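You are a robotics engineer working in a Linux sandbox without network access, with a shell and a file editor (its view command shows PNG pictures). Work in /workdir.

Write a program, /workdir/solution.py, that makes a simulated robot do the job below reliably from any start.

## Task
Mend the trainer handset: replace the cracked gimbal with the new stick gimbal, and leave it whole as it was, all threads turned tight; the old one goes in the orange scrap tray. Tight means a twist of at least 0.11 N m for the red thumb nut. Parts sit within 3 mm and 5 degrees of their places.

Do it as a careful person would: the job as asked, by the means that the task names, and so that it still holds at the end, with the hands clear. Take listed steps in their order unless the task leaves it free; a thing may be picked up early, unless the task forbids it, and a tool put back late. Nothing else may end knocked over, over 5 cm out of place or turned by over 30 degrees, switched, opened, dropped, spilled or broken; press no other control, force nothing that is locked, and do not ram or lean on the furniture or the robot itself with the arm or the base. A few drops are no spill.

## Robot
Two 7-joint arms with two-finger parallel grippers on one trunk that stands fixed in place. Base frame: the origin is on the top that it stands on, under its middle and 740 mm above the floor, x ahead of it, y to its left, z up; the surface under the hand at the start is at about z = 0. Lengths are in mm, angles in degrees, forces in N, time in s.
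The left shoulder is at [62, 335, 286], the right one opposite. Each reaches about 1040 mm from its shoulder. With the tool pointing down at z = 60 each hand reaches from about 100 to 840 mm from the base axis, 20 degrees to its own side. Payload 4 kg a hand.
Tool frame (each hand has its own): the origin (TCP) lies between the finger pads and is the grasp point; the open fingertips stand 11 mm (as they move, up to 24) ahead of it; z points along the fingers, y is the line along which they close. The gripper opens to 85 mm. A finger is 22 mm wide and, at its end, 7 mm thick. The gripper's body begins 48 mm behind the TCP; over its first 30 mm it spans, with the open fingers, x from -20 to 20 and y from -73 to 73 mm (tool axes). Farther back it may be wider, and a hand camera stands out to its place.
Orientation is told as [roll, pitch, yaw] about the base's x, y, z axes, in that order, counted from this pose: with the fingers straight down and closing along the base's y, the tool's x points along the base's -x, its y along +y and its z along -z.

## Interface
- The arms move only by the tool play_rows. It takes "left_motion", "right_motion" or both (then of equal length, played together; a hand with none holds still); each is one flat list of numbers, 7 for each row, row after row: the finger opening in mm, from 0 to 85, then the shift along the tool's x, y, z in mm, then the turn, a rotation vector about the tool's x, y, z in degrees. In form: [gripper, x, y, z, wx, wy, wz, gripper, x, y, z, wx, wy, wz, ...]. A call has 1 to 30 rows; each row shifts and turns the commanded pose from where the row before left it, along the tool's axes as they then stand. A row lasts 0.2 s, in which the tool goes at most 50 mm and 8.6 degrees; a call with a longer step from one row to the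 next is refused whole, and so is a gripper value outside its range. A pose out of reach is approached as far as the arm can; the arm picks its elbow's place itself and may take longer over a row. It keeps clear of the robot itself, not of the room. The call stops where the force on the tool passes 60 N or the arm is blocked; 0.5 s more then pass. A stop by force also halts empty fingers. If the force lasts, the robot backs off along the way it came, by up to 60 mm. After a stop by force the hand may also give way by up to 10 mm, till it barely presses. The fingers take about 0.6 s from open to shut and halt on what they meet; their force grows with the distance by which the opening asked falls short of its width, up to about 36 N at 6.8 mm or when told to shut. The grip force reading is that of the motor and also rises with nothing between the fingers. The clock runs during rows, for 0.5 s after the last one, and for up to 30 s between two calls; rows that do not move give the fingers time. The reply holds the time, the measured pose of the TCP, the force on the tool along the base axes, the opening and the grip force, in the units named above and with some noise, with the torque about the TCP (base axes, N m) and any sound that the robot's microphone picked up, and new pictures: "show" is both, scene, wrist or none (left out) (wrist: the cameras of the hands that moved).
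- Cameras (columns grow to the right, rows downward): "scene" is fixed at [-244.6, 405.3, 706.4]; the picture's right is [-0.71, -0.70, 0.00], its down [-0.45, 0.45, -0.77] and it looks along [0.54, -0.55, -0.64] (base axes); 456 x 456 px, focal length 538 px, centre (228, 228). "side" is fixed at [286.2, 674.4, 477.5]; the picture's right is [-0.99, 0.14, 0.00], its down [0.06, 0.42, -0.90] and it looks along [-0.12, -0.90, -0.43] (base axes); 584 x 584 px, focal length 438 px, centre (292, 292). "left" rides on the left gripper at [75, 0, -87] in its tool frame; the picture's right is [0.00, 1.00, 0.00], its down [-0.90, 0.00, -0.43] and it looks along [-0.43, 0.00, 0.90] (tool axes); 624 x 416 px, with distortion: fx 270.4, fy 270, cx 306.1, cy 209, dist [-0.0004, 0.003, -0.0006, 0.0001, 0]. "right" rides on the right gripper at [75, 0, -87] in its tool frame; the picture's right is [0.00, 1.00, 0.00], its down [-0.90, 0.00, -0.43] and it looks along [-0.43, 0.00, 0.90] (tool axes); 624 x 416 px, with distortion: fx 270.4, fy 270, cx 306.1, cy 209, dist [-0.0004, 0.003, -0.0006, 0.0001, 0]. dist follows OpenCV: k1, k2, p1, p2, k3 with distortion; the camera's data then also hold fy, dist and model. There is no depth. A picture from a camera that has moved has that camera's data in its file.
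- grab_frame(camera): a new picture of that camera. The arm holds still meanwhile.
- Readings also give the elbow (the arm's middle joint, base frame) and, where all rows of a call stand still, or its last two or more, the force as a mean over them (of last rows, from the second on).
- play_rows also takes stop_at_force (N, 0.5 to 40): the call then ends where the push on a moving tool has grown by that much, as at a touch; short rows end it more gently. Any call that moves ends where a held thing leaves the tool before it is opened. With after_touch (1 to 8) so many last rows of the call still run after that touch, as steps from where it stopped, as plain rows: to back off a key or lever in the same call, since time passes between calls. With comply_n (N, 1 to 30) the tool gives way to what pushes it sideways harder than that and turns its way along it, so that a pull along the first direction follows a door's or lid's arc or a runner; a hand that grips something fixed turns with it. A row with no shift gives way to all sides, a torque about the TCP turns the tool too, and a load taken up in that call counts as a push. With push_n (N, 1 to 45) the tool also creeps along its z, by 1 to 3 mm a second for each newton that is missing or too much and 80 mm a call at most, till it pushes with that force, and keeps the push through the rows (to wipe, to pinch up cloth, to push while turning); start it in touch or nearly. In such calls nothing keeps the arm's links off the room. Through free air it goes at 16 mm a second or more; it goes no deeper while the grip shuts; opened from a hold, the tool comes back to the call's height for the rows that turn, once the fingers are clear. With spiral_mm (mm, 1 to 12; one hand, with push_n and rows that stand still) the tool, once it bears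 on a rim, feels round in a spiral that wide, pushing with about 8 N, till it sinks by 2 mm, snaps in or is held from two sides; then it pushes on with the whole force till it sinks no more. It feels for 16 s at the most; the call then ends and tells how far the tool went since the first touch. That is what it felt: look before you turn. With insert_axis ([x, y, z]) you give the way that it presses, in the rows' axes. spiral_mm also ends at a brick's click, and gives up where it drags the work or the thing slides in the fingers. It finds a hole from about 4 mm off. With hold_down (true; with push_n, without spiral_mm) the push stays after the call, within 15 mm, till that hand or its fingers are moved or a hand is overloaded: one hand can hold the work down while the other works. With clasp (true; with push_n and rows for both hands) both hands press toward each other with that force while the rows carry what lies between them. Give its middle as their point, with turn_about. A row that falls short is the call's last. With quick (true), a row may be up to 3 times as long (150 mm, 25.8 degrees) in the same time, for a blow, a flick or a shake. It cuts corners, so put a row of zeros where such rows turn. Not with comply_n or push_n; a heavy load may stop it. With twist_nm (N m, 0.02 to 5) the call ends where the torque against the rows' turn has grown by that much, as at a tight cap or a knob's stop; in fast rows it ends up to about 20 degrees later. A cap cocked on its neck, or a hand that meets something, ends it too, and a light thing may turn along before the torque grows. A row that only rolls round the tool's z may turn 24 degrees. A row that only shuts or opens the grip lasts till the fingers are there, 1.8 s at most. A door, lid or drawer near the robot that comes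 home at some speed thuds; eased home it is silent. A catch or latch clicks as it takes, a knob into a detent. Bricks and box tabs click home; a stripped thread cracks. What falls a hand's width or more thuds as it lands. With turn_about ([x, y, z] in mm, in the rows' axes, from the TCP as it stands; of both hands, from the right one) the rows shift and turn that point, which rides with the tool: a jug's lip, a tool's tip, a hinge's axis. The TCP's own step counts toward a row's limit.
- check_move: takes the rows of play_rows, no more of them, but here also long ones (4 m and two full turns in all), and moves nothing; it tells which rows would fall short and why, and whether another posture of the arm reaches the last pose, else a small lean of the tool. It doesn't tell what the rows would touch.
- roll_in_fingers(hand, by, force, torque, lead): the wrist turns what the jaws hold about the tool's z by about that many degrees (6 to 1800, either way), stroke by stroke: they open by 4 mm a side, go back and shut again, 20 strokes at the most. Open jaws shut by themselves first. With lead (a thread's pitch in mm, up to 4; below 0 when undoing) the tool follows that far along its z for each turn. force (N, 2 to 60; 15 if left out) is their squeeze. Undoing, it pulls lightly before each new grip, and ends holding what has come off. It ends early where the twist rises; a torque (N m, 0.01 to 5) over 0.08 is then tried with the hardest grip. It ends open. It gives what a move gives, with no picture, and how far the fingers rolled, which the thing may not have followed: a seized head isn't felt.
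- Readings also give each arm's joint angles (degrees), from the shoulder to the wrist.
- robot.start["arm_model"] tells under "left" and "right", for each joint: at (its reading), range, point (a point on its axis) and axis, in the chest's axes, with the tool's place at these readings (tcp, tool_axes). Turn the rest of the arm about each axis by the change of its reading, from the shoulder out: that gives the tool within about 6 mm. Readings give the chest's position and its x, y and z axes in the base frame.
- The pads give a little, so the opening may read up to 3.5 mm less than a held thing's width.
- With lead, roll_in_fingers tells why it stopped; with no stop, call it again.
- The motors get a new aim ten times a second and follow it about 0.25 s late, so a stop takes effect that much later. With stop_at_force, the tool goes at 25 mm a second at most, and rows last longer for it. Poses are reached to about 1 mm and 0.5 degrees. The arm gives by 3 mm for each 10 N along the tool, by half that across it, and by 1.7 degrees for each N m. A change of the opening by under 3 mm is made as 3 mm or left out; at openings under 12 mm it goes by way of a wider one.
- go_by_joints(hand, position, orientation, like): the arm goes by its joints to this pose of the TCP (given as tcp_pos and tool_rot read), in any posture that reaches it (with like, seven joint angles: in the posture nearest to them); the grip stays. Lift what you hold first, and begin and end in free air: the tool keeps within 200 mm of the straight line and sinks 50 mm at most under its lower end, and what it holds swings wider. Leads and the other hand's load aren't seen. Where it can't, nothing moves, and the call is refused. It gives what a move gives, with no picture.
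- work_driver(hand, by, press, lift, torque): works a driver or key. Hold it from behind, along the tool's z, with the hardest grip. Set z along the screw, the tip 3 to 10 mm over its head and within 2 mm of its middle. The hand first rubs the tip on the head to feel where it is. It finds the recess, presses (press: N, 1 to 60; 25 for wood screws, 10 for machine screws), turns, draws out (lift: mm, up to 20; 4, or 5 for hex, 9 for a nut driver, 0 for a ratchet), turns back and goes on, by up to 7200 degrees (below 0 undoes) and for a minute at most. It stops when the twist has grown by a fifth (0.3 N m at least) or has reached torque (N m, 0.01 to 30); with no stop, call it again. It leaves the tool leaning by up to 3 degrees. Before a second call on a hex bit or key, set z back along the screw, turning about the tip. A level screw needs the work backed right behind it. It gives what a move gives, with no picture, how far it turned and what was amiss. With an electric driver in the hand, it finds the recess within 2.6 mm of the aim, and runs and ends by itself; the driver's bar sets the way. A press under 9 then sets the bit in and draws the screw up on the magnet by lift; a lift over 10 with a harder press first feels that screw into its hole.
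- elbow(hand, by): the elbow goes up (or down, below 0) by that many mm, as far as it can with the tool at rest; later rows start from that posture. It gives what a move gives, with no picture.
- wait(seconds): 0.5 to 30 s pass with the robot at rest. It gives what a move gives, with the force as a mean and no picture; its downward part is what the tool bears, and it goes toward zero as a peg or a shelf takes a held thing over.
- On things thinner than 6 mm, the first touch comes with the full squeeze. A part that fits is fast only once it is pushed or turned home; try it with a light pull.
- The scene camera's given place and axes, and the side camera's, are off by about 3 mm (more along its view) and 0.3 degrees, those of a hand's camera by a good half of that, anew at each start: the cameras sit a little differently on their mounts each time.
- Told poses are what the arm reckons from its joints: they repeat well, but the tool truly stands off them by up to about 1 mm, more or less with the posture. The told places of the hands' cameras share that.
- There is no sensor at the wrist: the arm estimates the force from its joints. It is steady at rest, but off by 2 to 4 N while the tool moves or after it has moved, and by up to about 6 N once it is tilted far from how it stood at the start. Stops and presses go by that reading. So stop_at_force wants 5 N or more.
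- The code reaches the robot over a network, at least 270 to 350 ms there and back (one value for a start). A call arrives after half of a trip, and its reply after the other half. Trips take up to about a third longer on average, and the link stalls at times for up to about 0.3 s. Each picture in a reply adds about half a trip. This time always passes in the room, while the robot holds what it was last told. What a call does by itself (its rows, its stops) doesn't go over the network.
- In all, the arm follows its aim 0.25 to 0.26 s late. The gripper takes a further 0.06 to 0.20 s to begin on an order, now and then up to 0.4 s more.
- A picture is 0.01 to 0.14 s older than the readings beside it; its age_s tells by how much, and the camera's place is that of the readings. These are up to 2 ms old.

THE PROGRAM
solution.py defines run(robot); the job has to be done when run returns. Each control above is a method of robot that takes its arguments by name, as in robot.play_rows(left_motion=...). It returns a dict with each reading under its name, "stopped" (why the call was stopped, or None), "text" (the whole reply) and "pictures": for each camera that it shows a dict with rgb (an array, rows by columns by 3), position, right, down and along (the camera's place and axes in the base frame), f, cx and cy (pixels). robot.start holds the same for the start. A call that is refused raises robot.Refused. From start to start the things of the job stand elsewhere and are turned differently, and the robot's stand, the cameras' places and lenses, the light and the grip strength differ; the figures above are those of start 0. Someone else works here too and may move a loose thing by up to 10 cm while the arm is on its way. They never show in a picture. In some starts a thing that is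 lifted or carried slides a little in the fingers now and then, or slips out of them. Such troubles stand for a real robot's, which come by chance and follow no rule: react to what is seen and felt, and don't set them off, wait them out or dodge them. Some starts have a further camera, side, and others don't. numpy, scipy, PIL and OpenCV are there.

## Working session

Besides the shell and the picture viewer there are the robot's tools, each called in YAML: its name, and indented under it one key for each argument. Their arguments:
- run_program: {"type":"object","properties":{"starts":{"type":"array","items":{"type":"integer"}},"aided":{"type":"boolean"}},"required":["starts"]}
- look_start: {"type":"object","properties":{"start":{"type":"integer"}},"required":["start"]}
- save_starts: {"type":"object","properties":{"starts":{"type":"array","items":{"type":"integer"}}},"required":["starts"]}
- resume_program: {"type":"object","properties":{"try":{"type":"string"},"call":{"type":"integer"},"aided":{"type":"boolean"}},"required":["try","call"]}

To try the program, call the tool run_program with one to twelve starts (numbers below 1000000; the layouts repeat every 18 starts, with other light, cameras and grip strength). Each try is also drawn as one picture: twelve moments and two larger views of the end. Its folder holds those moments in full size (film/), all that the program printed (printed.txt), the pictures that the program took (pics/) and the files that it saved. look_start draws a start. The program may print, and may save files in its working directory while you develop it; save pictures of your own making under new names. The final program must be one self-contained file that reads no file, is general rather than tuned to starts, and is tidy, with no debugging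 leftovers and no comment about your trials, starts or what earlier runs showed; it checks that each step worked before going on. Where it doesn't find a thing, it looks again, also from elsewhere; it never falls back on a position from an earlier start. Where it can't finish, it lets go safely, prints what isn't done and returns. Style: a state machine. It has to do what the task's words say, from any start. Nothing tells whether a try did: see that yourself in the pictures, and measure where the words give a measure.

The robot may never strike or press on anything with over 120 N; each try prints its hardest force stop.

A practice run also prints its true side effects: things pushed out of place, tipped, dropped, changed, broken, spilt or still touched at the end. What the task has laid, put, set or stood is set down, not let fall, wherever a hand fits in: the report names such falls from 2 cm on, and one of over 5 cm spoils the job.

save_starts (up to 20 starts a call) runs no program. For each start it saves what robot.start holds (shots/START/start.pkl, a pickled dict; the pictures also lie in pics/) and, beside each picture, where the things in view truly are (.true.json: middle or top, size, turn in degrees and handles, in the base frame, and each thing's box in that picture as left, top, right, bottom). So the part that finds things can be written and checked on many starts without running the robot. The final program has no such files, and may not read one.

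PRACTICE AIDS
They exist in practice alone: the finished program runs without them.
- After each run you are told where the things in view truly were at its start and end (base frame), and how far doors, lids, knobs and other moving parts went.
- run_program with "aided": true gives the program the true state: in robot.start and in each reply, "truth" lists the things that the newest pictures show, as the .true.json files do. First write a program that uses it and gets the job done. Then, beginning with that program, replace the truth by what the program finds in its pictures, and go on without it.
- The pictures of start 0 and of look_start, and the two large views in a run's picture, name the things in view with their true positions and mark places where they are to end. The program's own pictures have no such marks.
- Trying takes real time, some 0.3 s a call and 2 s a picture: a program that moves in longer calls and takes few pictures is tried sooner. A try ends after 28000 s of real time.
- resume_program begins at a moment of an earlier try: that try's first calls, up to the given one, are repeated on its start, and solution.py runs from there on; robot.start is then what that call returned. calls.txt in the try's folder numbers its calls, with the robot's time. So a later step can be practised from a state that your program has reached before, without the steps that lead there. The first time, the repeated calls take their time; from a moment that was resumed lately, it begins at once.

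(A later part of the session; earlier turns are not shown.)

```bash
cd /workdir && cat src/60_job*
```

```text
# ---------------------------------------------------------------- the job

class State(enum.Enum):
    SURVEY = "find the handset, the new gimbal and the scrap tray"
    MAKE_ROOM = "bring the handset within easy reach"
    INSPECT = "find the cracked gimbal"
    UNDO_NUTS = "take the thumb nuts off"
    LIFT_PLATE = "take the faceplate off"
    SCRAP_OLD = "put the cracked gimbal in the scrap tray"
    FIT_NEW = "fit the new gimbal"
    FIT_PLATE = "put the faceplate back"
    DO_UP_NUTS = "put the thumb nuts back and tighten them"
    PUT_BACK = "leave the handset where it was"
    CHECK = "check the work"
    DONE = "done"


AT_HANDSET = list(State)[2:9]
TRIES = 12           # for each state
EASY = 70.0          # workload under which the handset stays where it is
STOP_TWIST = 0.14    # N m at which a stroke is broken off for a look
THREAD_ENDS = 150.0  # degrees at either end of a thread, where a nut is turned by small steps
SMALL_STEP = 11.0


class Job(Worker):
    """The state machine: each state does one step, checks it and names the next."""

    def __init__(self, robot):
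        self.old, self.good, self.new = gimbals = [Gimbal(f"{kind} gimbal") for kind in ("cracked", "sound", "new")]
        self.plate, self.tray = Plate("faceplate"), Tray("scrap tray")
        self.handset = Handset("handset", self.plate, gimbals)
        self.nuts, self.studs = [Nut("thumb nut"), Nut("thumb nut")], [stud(-1), stud(1)]
        super().__init__(robot, [self.handset, self.plate, self.tray, *gimbals, *self.nuts])
        for part, place in zip((self.plate, self.old, self.good, *self.nuts), (HERE, pocket(1), pocket(-1), *self.studs)):
            part.put(place, self.handset)
        self.turns = dict.fromkeys(self.nuts, 0.0)    # degrees by which each is undone
        self.tight = set()
        self.main = None            # the arm that works on the handset
        self.cracked_side = None
        self.origin = None          # where the handset was found

    def run(self):
        state, setbacks, shaken = State.SURVEY, collections.Counter(), False
        while state is not State.DONE and setbacks[state] < TRIES:
            try:
                if shaken:
                    self.recover()
                    state = State.MAKE_ROOM if state in AT_HANDSET and self.workload(self.main) == np.inf else state
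                shaken = False
                state = getattr(self, state.name.lower())()
            except Setback as setback:
                print(f"{state.name}: {setback}")
                setbacks[state] += 1
                shaken = True
        if state is State.DONE:
            print("The handset is mended.")
        else:
            self.give_up(state)

    def give_up(self, state):
        try:
            self.let_go()
        except Setback as setback:
            print(f"While letting go: {setback}")
        steps = list(State)
        print("Not done:", "; ".join(step.value for step in steps[steps.index(state):-1]))

    # states

    def survey(self):
        if not self.planner.table:
            self.look_round()
        for part in (self.handset, self.tray, self.new):
            if not part.place and not self.spot(part, self.overviews):
                self.seek(part)
        self.planner.map_table(self.overviews)
        self.origin = self.handset.pose
        return State.MAKE_ROOM

    def make_room(self):
        whole = any(nut.seat and self.turns[nut] < THREAD / 2 for nut in self.nuts)
        if whole and min(map(self.workload, self.arms)) > EASY:
            goal = self.easier_place()
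            if goal:
                self.move_handset(goal)
        views = self.more_overviews(self.handset.pose.p)
        while True:
            costs = {arm: self.workload(arm) + self.errands(arm) for arm in self.arms}
            self.main = min(costs, key=costs.get)
            if costs[self.main] < np.inf:
                return State.INSPECT
            if not next(views, None):
                raise Setback("neither arm has the room to work on the handset")

    def inspect(self):
        views = self.calibrate_camera(self.main)
        if not self.cracked_side:
            marks = {side: np.median([damage(view, self.handset.pose @ pocket(side)) for view in views])
                     for side in (-1, 1)}
            side = max(marks, key=marks.get)
            if marks[side] < 1.5 * marks[-side] + 0.02:
                raise Setback("it is not clear which gimbal is cracked")
            self.cracked_side, self.old.place, self.good.place = side, pocket(side), pocket(-side)
        return State.UNDO_NUTS

    def undo_nuts(self):
        for nut in self.nuts:
            if nut.seat:
                plan = self.plate_plan(self.main)
                self.tight.discard(nut)
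                self.unscrew(nut)
                self.park(nut.pose.p, [(*plan.goal.p[:2], self.plate.radius)] if plan else [])
        return State.LIFT_PLATE

    def lift_plate(self):
        if self.plate.seat:
            plan = self.plate_plan(self.main)
            if not plan:
                raise Setback("there is no room for the faceplate")
            self.pick_up(self.plate, plan)
            self.set_down(plan.goal)
        return State.SCRAP_OLD

    def scrap_old(self):
        old, tray = self.old, self.tray

        def goals(arm, hold):
            return [(0, tray.pose @ Pose.level(0, 0, TRAY_FLOOR, yaw)) for yaw in range(0, 360, 45)]

        if old.seat is not tray:
            for view in itertools.islice(self.look_closely(tray.pose.p, HOVER + 50), 1):
                self.confirm(tray, view)
            plan = self.fetch(old, old.holds(LEANS), goals, self.arms, self.main)
            place = tray.pose.inverse() @ plan.goal
            self.bring_over(tray, place, 32)
            if self.lower(tray.pose @ place) > 10:
                raise Setback("the cracked gimbal does not go down into the tray")
            self.leave(plan.arm, tray, place, 12)
        return State.FIT_NEW

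    def fit_new(self):
        new, handset = self.new, self.handset

        def goals(arm, hold):
            return [(0, handset.pose @ pocket(self.cracked_side, yaw - hold.yaw)) for yaw in (0, 180)]

        if not new.seat:
            plan = self.fetch(new, new.holds(), goals, [self.main], self.main)
            place = handset.pose.inverse() @ plan.goal
            self.insert(handset, place, POCKET_DEPTH)
            self.leave(self.main, handset, place, 2.5)
        return State.FIT_PLATE

    def fit_plate(self):
        plate, handset = self.plate, self.handset
        if not plate.seat:
            self.fetch(plate, plate.holds(), lambda *_: [(0, handset.pose)], [self.main], self.main)
            self.insert(handset, HERE, STUD_TOP - PLATE_UNDERSIDE)
            self.leave(self.main, handset, HERE, 2.5)
        return State.DO_UP_NUTS

    def do_up_nuts(self):
        for nut, place in zip(self.nuts, self.studs):
            if not nut.seat:
                self.start_nut(nut, place)
            if nut not in self.tight:
                self.tighten(nut)
                self.tight.add(nut)
        return State.PUT_BACK

    def put_back(self):
        goal = self.handset.strayed @ self.origin
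        if flat(goal.p - self.handset.pose.p) > 30 or abs(wrap(goal.yaw - self.handset.pose.yaw)) > 20:
            self.move_handset(goal)
        return State.CHECK

    def check(self):
        views = list(self.look_about(self.main, self.handset.pose.p, HOVER + 25))
        for part in (self.plate, *self.nuts):
            if not self.sits(part, views, 2.5):
                raise Setback(f"the {part.name} does not sit in its place")
        for arm in self.arms:
            self.stow(arm)
        return State.DONE

    # where to work

    def workload(self, arm):
        """The strain of doing all the work on the handset, where it is, with one arm."""
        planner, pose = self.planner, self.handset.pose
        lifted = pose.shifted((self.good.pose.p[2] + self.good.top + HEADROOM - PLATE_UNDERSIDE) * UP)
        cost = min(max(planner.visit(arm, pose @ hold), planner.strain(arm, lifted @ hold, load=(self.plate, hold)))
                   for hold in self.plate.holds())
        for side in (-1, 1):
            cost += min(planner.visit(arm, pose @ pocket(side) @ self.old.hold(yaw)) for yaw in (0, 180))
            point = (pose @ stud(side) @ self.nuts[0].hold(0)).p
            stroke = cost < np.inf and planner.stroke(arm, point)
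            if not stroke:
                return np.inf
            cost += planner.visit(arm, arm.facing(point, stroke.middle)) + 35 * (140 / stroke.half - 1)
        return cost

    def errands(self, arm):
        """The strain for an arm of putting the faceplate aside, and of going to the new gimbal and to the tray."""
        plan = self.plate_plan(arm)
        return (0.5 * plan.cost if plan else np.inf) + sum(
            min(25, *(self.planner.visit(arm, part.pose @ hold) for hold in self.new.holds()))
            for part in (self.new, self.tray))

    def easier_place(self):
        """A pose near the handset's own where the work on it is easier."""
        handset, found = self.handset, self.handset.pose
        least, best = min(map(self.workload, self.arms)) - 25, None
        for distance in (20, 40, 60, 85, 110, 140):
            for shift, turn in itertools.product(circle(0, 0, distance, 12)[0], (0, -25, 25)):
                pose = found.shifted([*shift, 0]).turned(turn)
                if self.planner.fits_in(handset, pose):
                    handset.put(pose)
                    cost = min(map(self.workload, self.arms)) + 0.4 * distance + 0.5 * abs(turn)
                    least, best = min((least, best), (cost, pose), key=lambda option: option[0])
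            if least < EASY:
                break
        handset.put(found)
        return best

    def move_handset(self, goal):
        handset = self.handset
        plan = self.planner.plan(handset, handset.pose, handset.holds(LEANS), lambda *_: [(0, goal)], self.arms)
        if not plan:
            raise Setback("no arm can move the handset")
        self.pick_up(handset, plan)
        self.set_down(goal)

    def plate_plan(self, arm):
        planner, plate = self.planner, self.plate
        goals = planner.resting(plate, plate.pose, planner.free_spots(plate, plate.pose.p, arm))
        return planner.plan(plate, plate.pose, plate.holds(), goals, [arm])

    # measuring

    def calibrate_camera(self, arm):
        """Look at the handset from all round, and learn from that how the hand's camera sits."""
        views = list(self.look_about(arm, self.handset.pose.p, HOVER))
        for view in views:
            self.confirm(self.handset, view)
        arm.mount, pose = calibrate(views, self.handset.shape, self.handset.pose)
        self.handset.put(pose)
        return views

    def sits(self, part, views, within):
        """Whether a part is seen in its place on another, with no point of it too high."""
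        self.confirm(part, views[-1])
        shape = DIAL if isinstance(part, Gimbal) else part.shape
        found = fit(views, shape, part.pose, IN_SPACE if part is self.plate else (1, 1, 5, 0, 0, 0))
        return found.score > LIKELY and np.max(found.pose.at(part.hull)[:, 2] - part.pose.at(part.hull)[:, 2]) < within

    def leave(self, arm, seat, place, within):
        """Let go of the load in its place on another part, and see that it sits there."""
        part = self.load.part
        self.release(place, seat)
        if not self.sits(part, [arm.look()], within):
            part.put(part.pose)
            part.fallen = True
            raise Setback(f"the {part.name} does not sit in its place")

    def retrieve(self, part):
        for arm in self.arms:
            if part.tumbles and arm.mount is None and len(self.planner.viewpoints(arm, self.handset.pose.p, HOVER)) > 2:
                with contextlib.suppress(Setback):
                    self.calibrate_camera(arm)
        super().retrieve(part)

    def may_stay(self, part):
        place = self.tray.pose.inverse() @ part.pose
        if part is self.old and np.abs(place.at(part.hull)[:, :2]).max() < 60 and part.height() < TRAY_FLOOR + 5:
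            part.put(place, self.tray)
        return bool(part.seat) or super().may_stay(part)

    # the thumb nuts

    def nut_stroke(self, nut, pose):
        stroke = self.planner.stroke(self.main, (pose @ nut.hold(0)).p)
        if not stroke:
            raise Setback("there is no room to turn a thumb nut")
        return stroke

    def at_nut(self, nut, twist):
        return self.main.facing((nut.pose @ nut.hold(0)).p, twist)

    def regrip(self, nut, twist):
        """Take a new grip, at this twist, on a nut that is on its stud."""
        arm = self.main
        if np.linalg.norm(self.at_nut(nut, 0).p - arm.pose.p) > 8:
            self.approach(arm, nut, nut.pose.inverse() @ self.at_nut(nut, self.nut_stroke(nut, nut.pose).middle))
        else:
            arm.set_grip(nut.grasp.opening)
            self.confirm(nut, arm.look())
        there = self.at_nut(nut, arm.twist(arm.aim))
        if flat(there.p - arm.aim.p) > 2.5 or abs(there.p[2] - arm.aim.p[2]) > 1 or arm.aim.tilt > 0.5:
            arm.creep(there)
        if abs(twist - arm.twist(arm.aim)) > 1:
            arm.roll(twist - arm.twist(arm.aim))
        self.grip(arm, nut)

    def count_turn(self, nut, angle):
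        self.turns[nut] += angle
        nut.place = nut.place.at_height(PLATE_TOP + np.clip(self.turns[nut], 0, THREAD) * PITCH / 360)

    def turned_along(self, nut, angle):
        """Look how far the handset went along as a nut was turned by this angle."""
        view, before = self.main.look(), self.handset.pose
        for turn in np.arange(0, min(abs(angle), 40) + 12, 4) * np.sign(angle):
            found = fit([view], CLOSED_BODY, nut.pose.turned(turn) @ nut.place.inverse())
            if found.score > SURE:
                self.handset.put(found.pose)
                return wrap(found.pose.yaw - before.yaw) * np.sign(angle)
        raise Setback("the handset is not where it was")

    def drive(self, nut, until):
        """Turn a nut, stroke by stroke, until it is undone by so many degrees.

        Ends early, and tells so, where the nut binds: then the whole handset turns along,
        or the nut's corners force the jaws apart.
        """
        arm, way = self.main, np.sign(until - self.turns[nut])
        middle, half = self.nut_stroke(nut, nut.pose)
        room = 0
        while way * (until - self.turns[nut]) > 1:
            if room < SMALL_STEP / 2:
                self.regrip(nut, middle - way * half)
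                room, narrowest = 2 * half, arm.opening
            to_end = THREAD - self.turns[nut] if way > 0 else self.turns[nut]
            angle = way * min(room, max(to_end - THREAD_ENDS, SMALL_STEP))
            climb = way * np.clip(to_end, 0, abs(angle)) * PITCH / 360
            turned, stopped = arm.roll(angle, climb, **({"twist_nm": STOP_TWIST} if abs(angle) > 20 else {}))
            self.count_turn(nut, turned)
            room, narrowest = room - max(abs(turned), 3), min(narrowest, arm.opening)
            if not self.feels(arm, nut):
                room = 0
            elif stopped or to_end < THREAD_ENDS + SMALL_STEP:
                if self.turned_along(nut, angle) > 3 or arm.opening > narrowest + 0.8:
                    return True
        return False

    def unscrew(self, nut):
        """Turn a nut off its thread, and end with it in the fingers."""
        arm = self.main
        for _ in range(6):
            bound = self.drive(nut, max(THREAD + THREAD_ENDS, self.turns[nut]) + 90)
            if bound and self.turns[nut] < THREAD / 2:
                self.count_turn(nut, arm.roll(25, push_n=20)[0])
                continue
            gripped, hold = arm.aim, nut.hold(arm.aim.yaw - nut.pose.yaw)
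            arm.glide(gripped.shifted(7 * UP), step=2.0)
            plate = fit([arm.look()], CLOSED_BODY, self.handset.pose, IN_SPACE)
            if self.feels(arm, nut) and plate.score > SURE and plate.pose.at(nut.place.p * [1, 1, 0])[2] < 2.5:
                self.take(arm, nut, hold)
                return
            arm.set_grip(0 if self.feels(arm, nut) else nut.grasp.opening)
            arm.glide(gripped, step=2.0)
        raise Setback("a thumb nut does not come off")

    def start_nut(self, nut, place):
        """Set a nut on its stud and catch the thread."""
        arm, handset = self.main, self.handset
        place = place.at_height(THREAD_TOP)
        stroke = self.nut_stroke(nut, handset.pose @ place)
        hand = arm.facing((handset.pose @ place @ nut.hold(0)).p, stroke.middle)
        plan = self.fetch(nut, nut.holds(), lambda _, hold: [(0, hand @ hold.inverse())], [arm], arm)
        place = handset.pose.inverse() @ plan.goal
        self.insert(handset, place, STUD_TOP - THREAD_TOP)
        self.load, self.turns[nut] = None, THREAD
        nut.put(place, handset)
        self.count_turn(nut, arm.roll(-min(stroke.half, 40), push_n=4)[0])

    def tighten(self, nut):
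        """Run a nut down until it has bound twice; binding takes about twice the twist asked."""
        arm = self.main
        for _ in range(2):
            if not self.drive(nut, min(self.turns[nut], 0) - THREAD / 2) or self.turns[nut] > THREAD / 3:
                raise Setback("a thumb nut does not come down")
        arm.set_grip(nut.grasp.opening)
        nut.place = nut.place.at_height(PLATE_TOP)
        arm.creep(arm.aim.shifted(STANDOFF * UP))
        if not self.sits(nut, [arm.look()], 2.5):
            raise Setback("a thumb nut does not sit on the faceplate")


def run(robot):
    Job(robot).run()
```

```bash
cd /workdir && cat dev/shim.py dev/chaos.py dev/ed.py dev/build.py dev/v.py dev/lg.py dev/drops.py; ls; ls runs 2>/dev/null | tail -30
```

```text
# ======== dev shim
import time as _time, traceback as _tb, pickle as _pk, zlib as _zl
np.set_printoptions(suppress=True, precision=1, linewidth=250)
_L = open('log.txt', 'w'); _S = dict(t=0.0, n=0, depth=0, pic=0, quiet=0, truth=None)
def _fmt(v):
    if isinstance(v, Pose): return '<%.1f %.1f %.1f y%.1f%s>' % (*v.p, v.yaw, ' t%.1f' % v.tilt if v.tilt > .5 else '')
    if isinstance(v, Part): return v.name
    if isinstance(v, Arm): return v.hand
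    if isinstance(v, (float, np.floating)): return '%.2f' % v
    if isinstance(v, (tuple, list)): return '(' + ','.join(_fmt(x) for x in v[:6]) + ')'
    if isinstance(v, (View, Shape)) or callable(v): return '.'
    return str(v)[:90]
def _log(*a):
    _L.write('%6.1f c%d %s%s\n' % (_S['t'], _S['n'], ' ' * _S['depth'], ' '.join(x if isinstance(x, str) else _fmt(x) for x in a))); _L.flush()
def _trace(cls, name, pre=True, quiet=False):
    f = getattr(cls, name)
    def g(self, *a, **k):
        if _S['quiet']: return f(self, *a, **k)
        if pre: _log(name, *a)
        _S['depth'] += 1; _S['quiet'] += quiet
        try: r = f(self, *a, **k)
        except Setback as e: _log('!!', str(e)); raise
        finally: _S['depth'] -= 1; _S['quiet'] -= quiet
        if r is not None and not isinstance(r, (View, State)): _log(name, '->', r)
        return r
    setattr(cls, name, g)
for _n in 'travel spot seek approach pick_up carry lower release set_down park bring_over insert fetch recover let_go look_past_load sits leave retrieve may_stay unscrew start_nut drive regrip tighten turned_along move_handset'.split():
    if hasattr(Job, _n): _trace(Job if _n in Job.__dict__ else Worker, _n, quiet=_n == 'spot')
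_search = search
def search(*a, **k):
    _S['quiet'] += 1
    try: r = _search(*a, **k)
    finally: _S['quiet'] -= 1
    if len(a) > 6: _log('search', _NAMES.get(id(a[1])), 'within %.0f' % a[3], *[x for f in r[:3] for x in (f.pose, f.score)])
    return r
_NAMES = {id(globals()[n]): n for n in 'PLATE CLOSED_BODY NUT GIMBAL TRAY DIAL TUMBLED_NUT TUMBLED_GIMBAL'.split()}
_trace(Worker, 'find_fallen'); _trace(Planner, 'rescue', quiet=True); _trace(Job, 'easier_place', quiet=True); _trace(Planner, 'plan', pre=False, quiet=True)
def _state(name):
    f = getattr(Job, name)
    def g(self):
        _log('=====', name.upper(), 'real %.0f' % (_time.time() - _S['t0']))
        keep = self.overviews; self.overviews = []
        for a in self.arms: a.robot = None; a.readings.pop('pictures', None)
        open('state_%04d_%s.pkl' % (_S['n'], name), 'wb').write(_zl.compress(_pk.dumps(_plain(self))))
        for a in self.arms: a.robot = _S['robot']
        self.overviews = keep
        return f(self)
    setattr(Job, name, g)
def _plain(j):
    P = lambda p: None if p is None else (p.p.tolist(), p.R.tolist())
    ps = j.planner.parts; t = j.planner.table
    return dict(parts=[(P(p.place), ps.index(p.seat) if p.seat else None) for p in ps], main=j.arms.index(j.main) if j.main else None,
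                arms=[(a.mount if a.mount is None else a.mount.tolist(), a.stowed, P(a.home), a.stow_joints.tolist(), a.grip) for a in j.arms], side=j.cracked_side, origin=P(j.origin),
                tight=[ps.index(n) for n in j.tight], table=t and (np.packbits(t.room > 0).tobytes(), np.packbits(t.indoors > 0).tobytes()))
for _s in list(State)[:-1]: _state(_s.name.lower())
_fit = fit
def fit(views, shape, guess, *a, **k):
    r = _fit(views, shape, guess, *a, **k)
    if not _S['quiet']:
        d = guess.inverse() @ r.pose
        _log('fit', _NAMES.get(id(shape), 'BODY').replace('CLOSED_BODY', 'CLOSED'), r.pose, 'd', str(d.p), str(turn_of(d.R)), 'score %.2f seen %.2f' % (r.score, r.seen))
    return r
_cal = calibrate
def calibrate(*a):
    r = _cal(*a); _log('calibrate', str(np.round(r[0], 2).tolist()), r[1]); return r
_dam = damage
def damage(*a):
    r = _dam(*a); _log('damage %.3f' % r); return r
class _Proxy:
    def __init__(s, r): s._r = r; s.start = r.start; s.Refused = r.Refused; s.last = {}
    def __getattr__(s, name):
        def call(**k):
            r = getattr(s._r, name)(**k); _S['n'] += 1; _S['t'] = r.get('t', _S['t'])
            h = k.get('hand') or k.get('camera') or ('left' if 'left_motion' in k else 'right')
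            if name == 'grab_frame':
                _log('look', h)
                for i, t in enumerate(x for x in r.get('truth') or () if 'centre' in x and x['name'] != 'leaflet'):
                    line = '%s %s y%s t%s' % (t['name'], t['centre'], t['yaw'], t['tilt'])
                    if line not in s.last: _log('   TRUE', line)
                    s.last[line] = 1
            else:
                o = {a: b for a, b in k.items() if a in ('stop_at_force', 'twist_nm', 'push_n', 'spiral_mm')}
                _log('.', name[:4], h[0], str(len(k.get(h + '_motion', ())) // 7), str(list(o.values()) or ''), str(r[h + '_tcp_pos']), str(r[h + '_tool_rot']), 'F', str(r[h + '_force']), 'M', str(r[h + '_torque'][2]),
                     'w', str(r[h + '_grip_width']), 'j3 %.0f j7 %.0f' % (r[h + '_joint angles'][2], r[h + '_joint angles'][6]), 'STOP ' + r['stopped'][:150] if r['stopped'] else '', str(r.get('sound') or r.get('sounds') or ''))
            return r
        return call
def run(robot):
    _S['t0'] = _time.time(); _S['robot'] = _Proxy(robot)
    try: Job(_S['robot']).run()
    except Exception: print(_tb.format_exc()[-900:]); _log(_tb.format_exc())
    print('sim %.0f real %.0f calls %d' % (_S['t'], _time.time() - _S['t0'], _S['n']))
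# ======== dev: let parts fall on purpose, to practise the recovery
_rng = np.random.default_rng(); _budget = collections.Counter(); _carry = Worker.carry
def _chaos(self, goal):
    part, arm, hold, _ = self.load
    inbound = flat(goal.p - self.handset.pose.p) < 70
    key = id(part), inbound
    if not part.fallen and part is not self.handset and _budget[key] < (2 if inbound else 1) - (part is self.plate):
        way = self.planner.route(arm, part, hold, arm.aim @ hold.inverse(), goal)[1]
        lift = arm.line_to(way[0], 6)
        dense = [p for a, b in zip(way, way[1:]) for p in arm.line_to(b, 5, a)]
        path = lift + dense
        risky = [k for k, p in enumerate(path) if any(part.gap(o, p @ hold.inverse()) < 5 for o in self.planner.loose(part)) and (k >= len(lift) or k % 2)]
        if risky:
            _budget[key] += 1; k = int(_rng.choice(risky))
            if k < len(lift): before, after = lift[:k], [path[min(k, len(lift) - 1)], path[min(k + 1, len(lift) - 1)]]
            else:
                k -= len(lift); arm.glide(way[0], step=6.0); k = max(0, k - 2)
                before = dense[k % 4:k + 1:4]; after = [dense[min(k + i, len(dense) - 1)] for i in (4, 8)]
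            if len(before) > 20: arm.play(before[:-10]); before = before[-10:]
            motion = []
            for pose, g in [(p, 0.0) for p in before] + [(after[0], part.grasp.width + 18), (after[1], 0.0)]:
                step = arm.aim.inverse() @ pose; shift, turn = np.round([step.p, turn_of(step.R)], 1)
                arm.aim = arm.aim @ Pose(shift, rotation(turn)); motion += [g, *(TOOL_DOWN @ shift).tolist(), *(TOOL_DOWN @ turn).tolist()]
            _log('DROP', part, 'at', self.handset.pose.inverse() @ after[0] @ hold.inverse())
            arm.note(arm.robot.play_rows(**{arm.hand + '_motion': motion})); arm.aim = arm.pose
            raise Setback('d')
    return _carry(self, goal)
Worker.carry = _chaos
def sub(f,a,b):
    import glob
    f=glob.glob('/workdir/src/'+f+'*')[0] if '/' not in f else f
    s=open(f).read(); assert s.count(a)==1,(f,a[:60],s.count(a)); open(f,'w').write(s.replace(a,b))
def cut(f,a,b,new):
    import glob
    f=glob.glob('/workdir/src/'+f+'*')[0] if '/' not in f else f
    s=open(f).read(); i=s.index(a); j=s.index(b,i+1) if b else len(s); open(f,'w').write(s[:i]+new+s[j:])
import sys,glob
src=''.join(open(f).read() for f in sorted(glob.glob('/workdir/src/*.py')))
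for f in sys.argv[1:]: src+='\n'+open(f).read()
open('/workdir/solution.py','w').write(src); compile(src,'solution.py','exec'); print(len(src.splitlines()),'lines')
import glob, pickle, sys, json, time, os
exec(''.join(open(f).read() for f in sorted(glob.glob('/workdir/src/*.py'))))
np.set_printoptions(suppress=True,precision=2,linewidth=200)
def load(run,i):
    f=glob.glob(f'/workdir/runs/{run}{"" if "start" in run else "*"}/snap_{i:03d}_*')[0]; return pickle.load(open(f,'rb'))
def view_of(s,mount=np.zeros(6),h='left'): return View(s['pic'],s['state'][h+'_grip_width'],mount)
def pic_of(png):
    p=json.load(open(png[:-4]+'.json')); p['rgb']=cv2.imread(png)[...,::-1]; return p
def draw(view,items,scale=2,crop=None,gamma=0.75,text=None):
    im=(255*(view.image/255)**gamma); im[view.clear==0]=im[view.clear==0]*0.7+np.array([60,0,60])
    im=cv2.resize(im.clip(0,255).astype(np.uint8),None,fx=scale,fy=scale,interpolation=cv2.INTER_CUBIC)
    for shape,pose in items:
        m=match_edges(view,shape,pose,2)
        if not len(m.points): continue
        px=view.project(pose.at(m.points)); e=np.abs(np.sum((px-m.pixels)*m.normals,1))
        for p,f,d in zip(px,m.found,e):
            cv2.circle(im,tuple(np.round(((p+.5)*scale-.5)*16).astype(int)),20,(0,255,0) if f and d<1 else (255,255,0) if f else (255,0,255),-1,cv2.LINE_AA,4)
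    if crop is not None:
        l,t,r,b=[int(c*scale) for c in crop]; im=np.ascontiguousarray(im[max(t,0):b,max(l,0):r])
    if text: cv2.putText(im,text,(3,14),0,.5,(255,255,0),1,cv2.LINE_AA)
    return im
def sheet(ims,cols,out='/workdir/dev/a.png'):
    h=max(i.shape[0] for i in ims); w=max(i.shape[1] for i in ims); M=np.zeros((h*((len(ims)+cols-1)//cols),w*cols,3),np.uint8)
    for k,i in enumerate(ims): M[k//cols*h:k//cols*h+i.shape[0],k%cols*w:k%cols*w+i.shape[1]]=i
    cv2.imwrite(out,M[...,::-1])
TRUE={0:[(257,-80,-40),(85,73,155),(335,-306,-79),(543,10,-91)],1:[(193,-27,-91),(342,103,-85),(221,-295,-128),(594,-93,-97)],2:[(275,296,136),(25,217,-86),(43,521,-73),None],
3:[(191,167,-110),(148,345,12),(187,-194,-69),(531,208,-97)],4:[(186,36,-106),(262,230,-16),(190,-170,-60),(497,-7,-94)],5:[(276,11,-68),(120,96,-51),(317,-227,-93),(551,115,-86)],
6:[(228,-463,14),(235,-71,-62),(481,-368,-73),(479,-73,-50)],7:[(200,-5,-38),(258,288,158),(295,-251,-52),(553,75,-96)],8:[(278,87,-120),(247,243,105),(250,-173,-62),(578,70,-91)],
9:[(315,127,-97),(135,-22,-58),(220,-147,-94),(543,191,-91)],10:[(272,-52,-129),(177,120,65),(252,-329,-81),(548,-85,-86)],11:[(213,-148,-82),(236,53,85),(342,-347,-113),(549,60,-107)],
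12:[(276,148,-102),(166,389,142),(151,-130,-83),(549,-20,-103)],13:[(302,56,-73),(382,284,-69),(186,-176,-72),(606,62,-94)],14:[(191,-34,-112),(129,195,-117),(374,-312,-96),(480,11,-86)],
15:[(198,-33,-68),(439,9,-71),(409,-120,-74),(594,58,-90)],16:[(237,4,23),(85,154,54),(255,336,39),None],17:[(192,-67,-35),(253,187,141),(297,-273,-127),(498,121,-93)]}
def survey_views(n):
    d=glob.glob(f'/workdir/runs/01[23]_start{n}')[0]; out=[]
    for f in sorted(glob.glob(d+'/pics/*.png')):
        if '000_' in f and ('left' in f or 'right' in f) or ('scene' in f and '000_' not in f): continue
        v=View(pic_of(f),85); v.name=f.split('/')[-1][:-4]; out.append(v)
    return out
LAY=[0,1,2,3,22,5,6,7,8,9,10,11,12,13,14,15,16,17]
def logged(run,call):
    """(View without mask opening, hand pose, opening) of the look that was call number `call` in a logged try."""
    import re
    d=glob.glob(f'/workdir/runs/{run}')[0]; looks=[]; last={}; mount={}
    for line in open(d+'/log.txt'):
        m=re.match(r'\s*[\d.]+ c(\d+) +\. \w+ (\w) \d+ .*?(\[[^\]]*,[^\]]*\]) (\[[^\]]*,[^\]]*\]) F .* w ([\d.-]+)',line)
        if m: last[m[2]]=(Pose(eval(m[3]),Rotation.from_euler('xyz',eval(m[4]),degrees=True).as_matrix()),float(m[5]))
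        m=re.search(r'calibrate (\[.*?\])',line)
        if m: mount[looks[-1][1]]=np.array(eval(m[1]))
        m=re.match(r'\s*[\d.]+ c(\d+) +look (\w+)\s*$',line)
        if m: looks.append((int(m[1]),m[2],*last.get(m[2][0],(None,85))))
    files=[f for f in sorted(glob.glob(d+'/pics/*.png'),key=lambda f:int(f.split('/')[-1].split('_')[0])) if '/000_' not in f]
    k=[l[0] for l in looks].index(call); _,h,pose,w=looks[k]
    return View(pic_of(files[k]),w,mount.get(h)),pose,w
def fits_in_log(run,kind,minscore=0.3):
    import re
    out=[]; seen=set()
    for line in open(glob.glob(f'/workdir/runs/{run}')[0]+'/log.txt'):
        m=re.match(r'\s*[\d.]+ c(\d+) +fit (\w+) <([\d.-]+) ([\d.-]+) ([\d.-]+) y([\d.-]+).*score ([\d.]+)',line)
        if m and m[2]==kind and float(m[7])>minscore and m[1] not in seen: seen.add(m[1]); out.append((int(m[1]),Pose.level(*map(float,m.groups()[2:6]))))
    return out
def fit_dims(items,build,x0,spread=ON_TABLE,reaches=(4,3,2,2)):
    """items: (view, pose). Alternates pose fits and shape parameter fits."""
    x=np.array(x0,float); poses=[p for _,p in items]
    for reach in reaches:
        sh=build(x); poses=[fit([v],sh,p,spread,(reach,2)).pose for (v,_),p in zip(items,poses)]
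        ms=[match_edges(v,sh,p,reach) for (v,_),p in zip(items,poses)]
        idx=[[int(np.argmin(np.abs(sh.points-q).sum(1))) for q in m.points] for m in ms]
        free=np.flatnonzero(spread); n=len(x)
        def err(y):
            s=build(y[:n]); out=[]
            for k,(m,i,p) in enumerate(zip(ms,idx,poses)):
                c=np.zeros(6); c[free]=y[n+k*len(free):n+(k+1)*len(free)]
                out.append(edge_errors(m._replace(points=s.points[i]),p.nudged(c)))
            return np.concatenate(out+[0.05*y[n:],0.05*(y[:n]-x0)])
        r=least_squares(err,np.r_[x,np.zeros(len(items)*len(free))],loss='soft_l1',f_scale=0.5,max_nfev=8); x=r.x[:n]
    sh=build(x); fs=[fit([v],sh,p,spread) for (v,_),p in zip(items,poses)]
    print('dims',x,'rms',np.sqrt(np.mean(np.minimum(r.fun**2,4))).round(2),'scores',np.round([f.score for f in fs],2))
    return x,fs
def looks_after(run,call,n=4):
    import re
    cs=[int(m[1]) for l in open(f'/workdir/runs/{run}/log.txt') for m in [re.match(r'\s*[\d.]+ c(\d+) +look \w+\s*$',l)] if m and int(m[1])>call]
    return cs[:n]
def crop_at(v,p,r,q):
    c=v.project(np.array(p,float)[None])[0]; x=int(np.clip(c[0],r,624-r)); y=int(np.clip(c[1],q,416-q)); return (x-r,y-q,x+r,y+q)
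import sys,re
# usage: lg.py run from to [drop-regex]
run,a,b=sys.argv[1],int(sys.argv[2]),int(sys.argv[3]); drop=sys.argv[4] if len(sys.argv)>4 else None
for l in open(f'/workdir/runs/{run}/log.txt'):
    m=re.match(r'\s*[\d.]+ c(\d+) ',l)
    if m and a<=int(m[1])<=b:
        l=re.sub(r' +',' ',l.strip()); l=l.split(' ',1)[1]
        if drop and re.search(drop,l): continue
        l=re.sub(r' j3 -?\d+ j7 -?\d+','',l).replace(', ',' ').replace('. play ','').replace('handset faceplate','plate').replace('red thumb ','').replace('.0 ',' ').replace('.0]',']').replace('score ','s').replace('seen ','v')
        print(l[:190])
import re,glob,sys
# one line per look at a fallen part: truth, estimate, plan
for f in sorted(glob.glob(f'/workdir/runs/{sys.argv[1]}*/log.txt')):
    print('==',f.split('/')[-2]); key=None; true={}; est=''; last=None; nset=0
    for l in open(f):
        l=re.sub(r' +',' ',l.strip()); m=re.match(r'[\d.]+ c(\d+) (.*)',l)
        if not m: continue
        c,l=m[1],m[2]; r=lambda s:re.sub(r'\.\d+(?=[ >,\]]|$)','',s).replace(',',' ')
        if l.startswith('DROP'): print(' c'+c,r(l))
        elif l.startswith('retrieve'): key={'thumb':'red thumb nut','faceplate':'handset faceplate','cracked':'cracked gimbal','new':'stick gimbal'}[l.split()[1]]
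        elif l.startswith('TRUE'):
            t=re.match(r'TRUE (.*?) (\[.*)',l); true[t[1]]=r(t[2]).replace('  ',' ')
        elif l.startswith('search') and 'within 25' in l:
            s=re.search(r'<(.*?)> ([\d.]+)',l)
            if s and (not est or float(s[2])>est[1] or est[2]!=c): est=(r(s[1]),float(s[2]),c)
        elif l.startswith('may_stay ->'): print(f'    c{c} true {true.get(key)} | est {est[0]} s{est[1]} | stay {l[-5:].strip()[0]}')
        elif l.startswith('rescue ->'): print('       '+r(l))
        elif l.startswith('!!') and l!='!! d' and (c,l)!=last:
            last=(c,l); nset+=1
            if nset<9: print('    c'+c,l[:90])
dev
old
pics
runs
shots
solution.py
src
src_v020
src_v021
src_v023
start0
021_start26
021_start27
021_start28
021_start30
021_start31
021_start35
022_start36
022_start37
022_start38
022_start39
022_start40
022_start41
022_start42
022_start43
022_start44
022_start45
022_start46
022_start47
023_start10
023_start13
023_start5
023_start8
024_start12
024_start13
024_start15
024_start16
024_start2
024_start3
024_start6
024_start8
```

```bash
cd /workdir && cat runs/024_start2/printed.txt | head -30; grep -n "=====" runs/024_start2/log.txt | head; python dev/lg.py 024_start2 0 75 'go_b' | head -130
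```

```text
MAKE_ROOM: the right hand did not get through: stopped in row 1 (right hand): the held thing left the tool; the commanded pose is now the measured one
MAKE_ROOM: the handset is nowhere to be seen
MAKE_ROOM: the handset is nowhere to be seen
MAKE_ROOM: the handset is nowhere to be seen
MAKE_ROOM: the handset is nowhere to be seen
MAKE_ROOM: the handset is nowhere to be seen
MAKE_ROOM: the handset is nowhere to be seen
MAKE_ROOM: the handset is nowhere to be seen
MAKE_ROOM: the handset is nowhere to be seen
MAKE_ROOM: the handset is nowhere to be seen
MAKE_ROOM: the handset is nowhere to be seen
MAKE_ROOM: the handset is nowhere to be seen
Not done: bring the handset within easy reach; find the cracked gimbal; take the thumb nuts off; take the faceplate off; put the cracked gimbal in the scrap tray; fit the new gimbal; put the faceplate back; put the thumb nuts back and tighten them; leave the handset where it was; check the work
sim 8186 real 8947 calls 1825
1:   0.0 c0 ===== SURVEY real 0
24:  23.6 c9 ===== MAKE_ROOM real 39
c0 ===== SURVEY real 0
c1 r 3 [375.9 5.7 320.3] [0.1 -0.1 0] F [0.5 -0.6 -0.1] M 0.03 w 85.2
c3 look left
c3 TRUE blue handset body [266 287 27] y136 t0
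c3 TRUE stick gimbal [309 264 40] y136 t0
c3 TRUE stick gimbal [25 217 26] y-86 t0
c3 TRUE plate [275 296 48] y136 t0
c3 TRUE nut [310 333 48] y136 t0
c3 TRUE nut [240 260 48] y136 t0
c3 TRUE cracked gimbal [241 329 40] y136 t0
c5 look left
c7 look right
c9 look right
c9 spot handset (.,.,.,.)
c9 spot -> True
c9 spot scrap tray (.,.,.,.)
c9 spot -> True
c9 spot new gimbal (.,.,.,.)
c9 spot -> True
c9 ===== MAKE_ROOM real 39
c9 easier_place
c9 easier_place -> <259.2 286.2 0 y135.9>
c9 move_handset <259.2 286.2 0 y135.9>
c9 plan -> (38.30,right,<0 0 68.7 y90.0>,<259.2 286.2 0 y135.9>)
c9 pick_up handset (38.30,right,<0 0 68.7 y90.0>,<259.2 286.2 0 y135.9>)
c9 approach right handset <0 0 68.7 y90.0>
c9 travel right <273.3 300.4 150 y-134.1>
c12 r 1 [273.2 300.5 150] [0 0.2 -134.1] F [-0.2 0.1 0] M -0.02 w 31.6
c13 look right
c13 TRUE orange scrap tray [43 521 15] y107 t0
c13 fit CLOSED <272.6 298.6 0 y136.0> d [-0.7 1.7 0. ] [0. 0. 0.1] s1.00 v0.92
c14 r 12 [12] [272.1 298.3 90.1] [0.1 0.2 -134.1] F [0.1 -0.1 0.4] M -0.03 w 31.6
c15 look right
c15 fit CLOSED <272.9 298.4 0 y136.0> d [-0.3 -0. 0. ] [0. 0. 0.] s1.00 v0.76
c16 r 1 [12] [273.1 298.1 90.6] [0 0.2 -134.1] F [-0.2 -0.5 0.5] M -0.04 w 31.6
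c17 r 5 [12] [273 298.1 68.1] [0.1 0.2 -134.1] F [-1.3 0.6 -1.3] M 0.05 w 31.6
c18 r 1 [274.2 297.5 68.5] [0.2 0.2 -134.2] F [0.8 -0.7 -1.5] M -0.03 w 12.0
c19 look right
c19 TRUE blue handset body [265 288 27] y136 t0
c19 TRUE stick gimbal [308 265 40] y136 t0
c19 TRUE plate [274 297 48] y136 t0
c19 TRUE nut [310 334 48] y136 t0
c19 TRUE nut [239 261 48] y136 t0
c19 TRUE cracked gimbal [240 330 40] y136 t0
c19 fit CLOSED <271.8 299.1 -0.1 y135.8> d [3.1 0.8 0.1] [ 0.6 -0.4 -0. ] s0.95 v0.80
c19 set_down <259.2 286.2 0 y135.9>
c19 carry <259.2 286.2 0 y135.9>
c20 r 3 [273 298.8 83.2] [0 0.2 -134.1] F [-0.4 -0.5 -6.7] M -0.08 w 12.0
c21 r 1 [259.2 286.2 83.4] [0 0.1 -134] F [-0.4 -0.1 -0.2] M -0.03 w 0 STOP stopped in row 1 (right hand): the held thing left the tool; the commanded pose is now the measured one
c22 r 1 [270.2 295.7 82.7] [0 0 -134] F [-0.7 -0.4 -0.6] M 0 w 0 STOP stopped in row 1 (right hand): the held thing left the tool; the commanded pose is now the measured one
c22 !! the right hand did not get through: stopped in row 1 (right hand): the held thing left the tool; the commanded pose is now the measured one
c22 !! the right hand did not get through: stopped in row 1 (right hand): the held thing left the tool; the commanded pose is now the measured one
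c22 !! the right hand did not get through: stopped in row 1 (right hand): the held thing left the tool; the commanded pose is now the measured one
c22 recover
c23 r 1 [270.2 295.7 82.7] [0 0 -134] F [-0.7 -0.5 -0.6] M 0 w 0.0
c24 r 1 [270.2 295.7 82.7] [0 0 -134] F [-0.6 -0.5 -0.8] M 0 w 12.0
c25 r 3 [270.2 295.3 150.2] [0 0.1 -134] F [-0.4 1 -0.6] M -0.04 w 12.0
c25 retrieve handset
c25 find_fallen handset
c25 travel right <270.2 295.7 225 y111.4>
c27 r 1 [270.5 296 224.7] [-0.1 -0.1 111.4] F [-0.1 -0.2 -1.9] M 0.02 w 85.2
c28 look right
c28 TRUE blue handset body [248 277 27] y136 t0
c28 TRUE stick gimbal [291 254 40] y136 t0
c28 TRUE plate [258 287 48] y136 t0
c28 TRUE nut [293 324 48] y136 t0
c28 TRUE nut [222 250 48] y136 t0
c28 TRUE cracked gimbal [224 320 40] y136 t0
c28 travel right <270.2 295.7 175 y-157.6>
c30 look right
c30 travel right <270.2 295.7 225 y-59.6>
c32 look right
c32 travel right <270.2 295.7 175 y31.4>
c34 look right
c34 search CLOSED_BODY within 110 <257.7 286.2 -2.9 y136.2 t0.9> 0.55 <257 286.2 -2.1 y-44.3 t2.8> 0.42 <321.7 215.4 -2.1 y123.5 t6.4> 0.22
c34 travel right <257.9 286.2 175 y112.2>
c36 look right
c36 travel right <257.9 286.2 125 y-156.8>
c38 look right
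c38 travel right <257.9 286.2 175 y-58.8>
c39 r 1 [257.9 286.1 150.3] [0.1 0.1 -157.1] F [-0.3 -0.7 -0.2] M -0.04 w 85.2
c41 look right
c41 travel right <257.9 286.2 125 y32.2>
c43 look right
c43 search CLOSED_BODY within 25 <258.7 286.4 -2 y136.4 t0.6> 0.56 <260.6 287.6 -1.3 y-43.2 t3.1> 0.51 <237.7 263.7 5.7 y-39.7 t3.7> 0.16
c43 travel left <270.2 465.7 225 y72.9>
c44 r 1 [257.5 286.3 149.3] [0.1 0 32.1] F [-0.3 0 -1.6] M -0.01 w 85.2
c50 look left
c50 travel left <270.2 465.7 175 y163.9>
c52 look left
c52 travel left <270.2 465.7 225 y-98.1>
c54 look left
c54 travel left <270.2 465.7 175 y-7.1>
c56 look left
c56 search CLOSED_BODY within 110 <214.7 368.4 77.8 y128 t36.4> 0.22 <241.7 367.8 93.4 y-45.6 t36.1> 0.22 <215.2 367.2 77.9 y-53 t35.8> 0.20
c56 travel left <123 210.7 225 y77.8>
c58 look left
c58 travel left <123 210.7 225 y131.8>
c60 look left
c60 search CLOSED_BODY within 110 <225.1 259.3 54.2 y-27.5 t19.7> 0.29 <223.9 257.3 55.5 y154.1 t20.6> 0.25 <181.6 200.1 43.3 y139.5 t34.5> 0.20
c60 travel left <270.2 125.7 225 y-4.2>
c62 look left
c62 travel left <270.2 125.7 175 y86.8>
c64 look left
c64 travel left <270.2 125.7 225 y-175.2>
c66 look left
c66 travel left <270.2 125.7 175 y-84.2>
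c68 look left
c68 search CLOSED_BODY within 110 <318.4 215.8 -1.3 y-52 t5.7> 0.21 <296.7 178 71.2 y-54.1 t23.4> 0.20 <301.9 221.4 54.1 y125.5 t26.0> 0.19
c68 travel left <311.3 475 370 y-150.0>
c72 look left
c72 spot handset (.)
c72 spot -> True
c72 travel left <255.9 291 225 y28.7>
c74 look left
c74 travel left <255.9 291 175 y119.7>
```

```bash
cd /workdir && cat dev/t_sight.py; cat dev/t_wide.py
```

```text
exec(open('/workdir/dev/v.py').read())
import re,zlib
class Fake:
    def __init__(s): s.start=pickle.load(open('/workdir/shots/0/start.pkl','rb'))
def restore(d,call):
    fs=sorted(glob.glob(d+'/state_*.pkl')); later=[f for f in fs if int(f.split('state_')[1][:4])>call]
    st=pickle.loads(zlib.decompress(open(later[0] if later else fs[-1],'rb').read())); j=Job(Fake()); ps=j.planner.parts
    for p,(pl,seat) in zip(ps,st['parts']): p.put(pl and Pose(*pl),None if seat is None else ps[seat])
    return j
def events(run):
    for f in sorted(glob.glob(f'/workdir/runs/{run}*/log.txt')):
        d=os.path.dirname(f); looks=[]; wide=[]; true={}; key=None; done=None
        for l in open(f):
            l=re.sub(r' +',' ',l.strip()); m=re.match(r'[\d.]+ c(\d+) (.*)',l)
            if not m: continue
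            c,l=int(m[1]),m[2]
            if l.startswith('retrieve'): key={'thumb':'red thumb nut','faceplate':'handset faceplate','cracked':'cracked gimbal','new':'stick gimbal'}[l.split()[1]]
            elif l.startswith('find_fallen') and '->' not in l: looks=[]
            elif re.match(r'look \w+$',l): looks.append(c)
            elif l.startswith('TRUE'):
                t=re.match(r'TRUE (.*?) (\[.*?\]) y(\S+) t(\S+)',l); true[t[1]]=(np.array(eval(t[2])),float(t[4]))
            elif l.startswith('search') and done!=c:
                done=c
                if 'within 110' in l: wide=looks
                yield d,c,key,true[key],(looks if len(looks)>2 or 'within 110' in l else looks+wide),'within 110' in l
                looks=[]
def setup(d,c,key,true,calls):
    j=restore(d,c); run=os.path.basename(d)
    part={'handset faceplate':j.plate,'cracked gimbal':j.old,'stick gimbal':j.new}.get(key)
    if part is None:
        part=j.nuts[0]; j.nuts[1].put(None)
    part.put(part.on_table(*true[0][:2],0)); part.fallen=True
    return j,part,[logged(run,k)[0] for k in calls]
def verdict(part,found,true):
    mid=found.pose.at([0,0,(part.underside+part.top)/2]); e=np.linalg.norm(mid-true[0]); et=abs(found.pose.tilt-true[1])
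    return f"{'ok ' if e<3 and et<12 else 'BAD'} e{e:.1f} t{found.pose.tilt:.0f}/{true[1]:.0f} s{found.score:.2f}"
if __name__=='__main__':
    for d,c,key,true,calls,wide in events(sys.argv[1]):
        if wide or not re.search(sys.argv[2],key) or not calls: continue
        j,part,views=setup(d,c,key,true,calls); t0=time.time(); middle=true[0]+[3,-2,0]
        for view,other in itertools.product(views,j.planner.others(part)):
            for solid in other.standing_over(middle[2]): view.hide(solid)
        r=j.sightings(part,views,middle,25.)
        print(os.path.basename(d),c,key[-3:],len(views),true[0],verdict(part,r[0][1],true) if r else 'none','%.0fs'%(time.time()-t0),flush=True)
src=open('/workdir/dev/t_sight.py').read().split("if __name__")[0]; exec(src)
n=0; rng=np.random.default_rng(0)
for d,c,key,true,calls,wide in events(sys.argv[1]):
    if not wide or not re.search(sys.argv[2],key) or not calls: continue
    j,part,views=setup(d,c,key,true,calls); t0=time.time()
    near=np.mean([v.camera.at([0,0,0])+v.camera.R@[0,105,46] for v in views],axis=0)
    if flat(near-true[0])>120: continue
    r=j.sightings(part,views,near,110.)
    rank=[k for k,(m,f) in enumerate(r) if flat(m-true[0])<25]
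    print(os.path.basename(d)[9:],c,key[-3:],len(views),'off%.0f'%flat(near-true[0]),'rank',rank[:1],verdict(part,r[rank[0]][1],true) if rank else '','others',[round(float(f.score),2) for k,(m,f) in enumerate(r) if k not in rank][:2],'%.0fs'%(time.time()-t0),flush=True)
    n+=1
    if n>=int(sys.argv[3]): break
```

```bash
cd /workdir && cat runs/02[0-4]*/log.txt | grep -o "STOP .*" | sed -E 's/[0-9.]+/N/g; s/left|right/H/g' | sort | uniq -c | sort -rn | cut -c1-220; cat runs/024_start3/printed.txt | uniq -c | cut -c1-200; grep -n "fell short" runs/024_start3/log.txt | head -3
```

```text
    745 STOP stopped in row N (H hand): the torque grew by the amount asked; the commanded pose is now the measured one 
    219 STOP stopped in row N (H hand): the force on the tool changed by as much as was asked; the commanded pose now lies on the row's line, as far along as t 
    195 STOP stopped in row N (H hand): the force on the tool changed by as much as was asked; the commanded pose now lies on the row's line, as far along as  
     39 STOP stopped in row N (H hand): the force on the tool changed by as much as was asked; the commanded pose now lies on the row's line, as far along as th 
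     27 STOP stopped in row N (H hand): the held thing H the tool; the commanded pose is now the measured one 
     12 STOP stopped in row N (H hand): the arm was blocked (hand on something outside); the commanded pose is now the measured one 
      3 STOP stopped in row N (H hand): the force on the tool passed its limit at N N (the readings are from after the stop); the commanded pose is now the mea 
      2 UNDO_NUTS: d
      1 SCRAP_OLD: d
      1 FIT_NEW: d
     11 FIT_NEW: the right hand did not get through: it fell short
      1 While letting go: the right hand did not get through: it fell short
      1 Not done: fit the new gimbal; put the faceplate back; put the thumb nuts back and tighten them; leave the handset where it was; check the work
      1 sim 1308 real 1778 calls 608
1359:1275.3 c575      !! the right hand did not get through: it fell short
1360:1275.3 c575     !! the right hand did not get through: it fell short
1361:1275.3 c575    !! the right hand did not get through: it fell short
```

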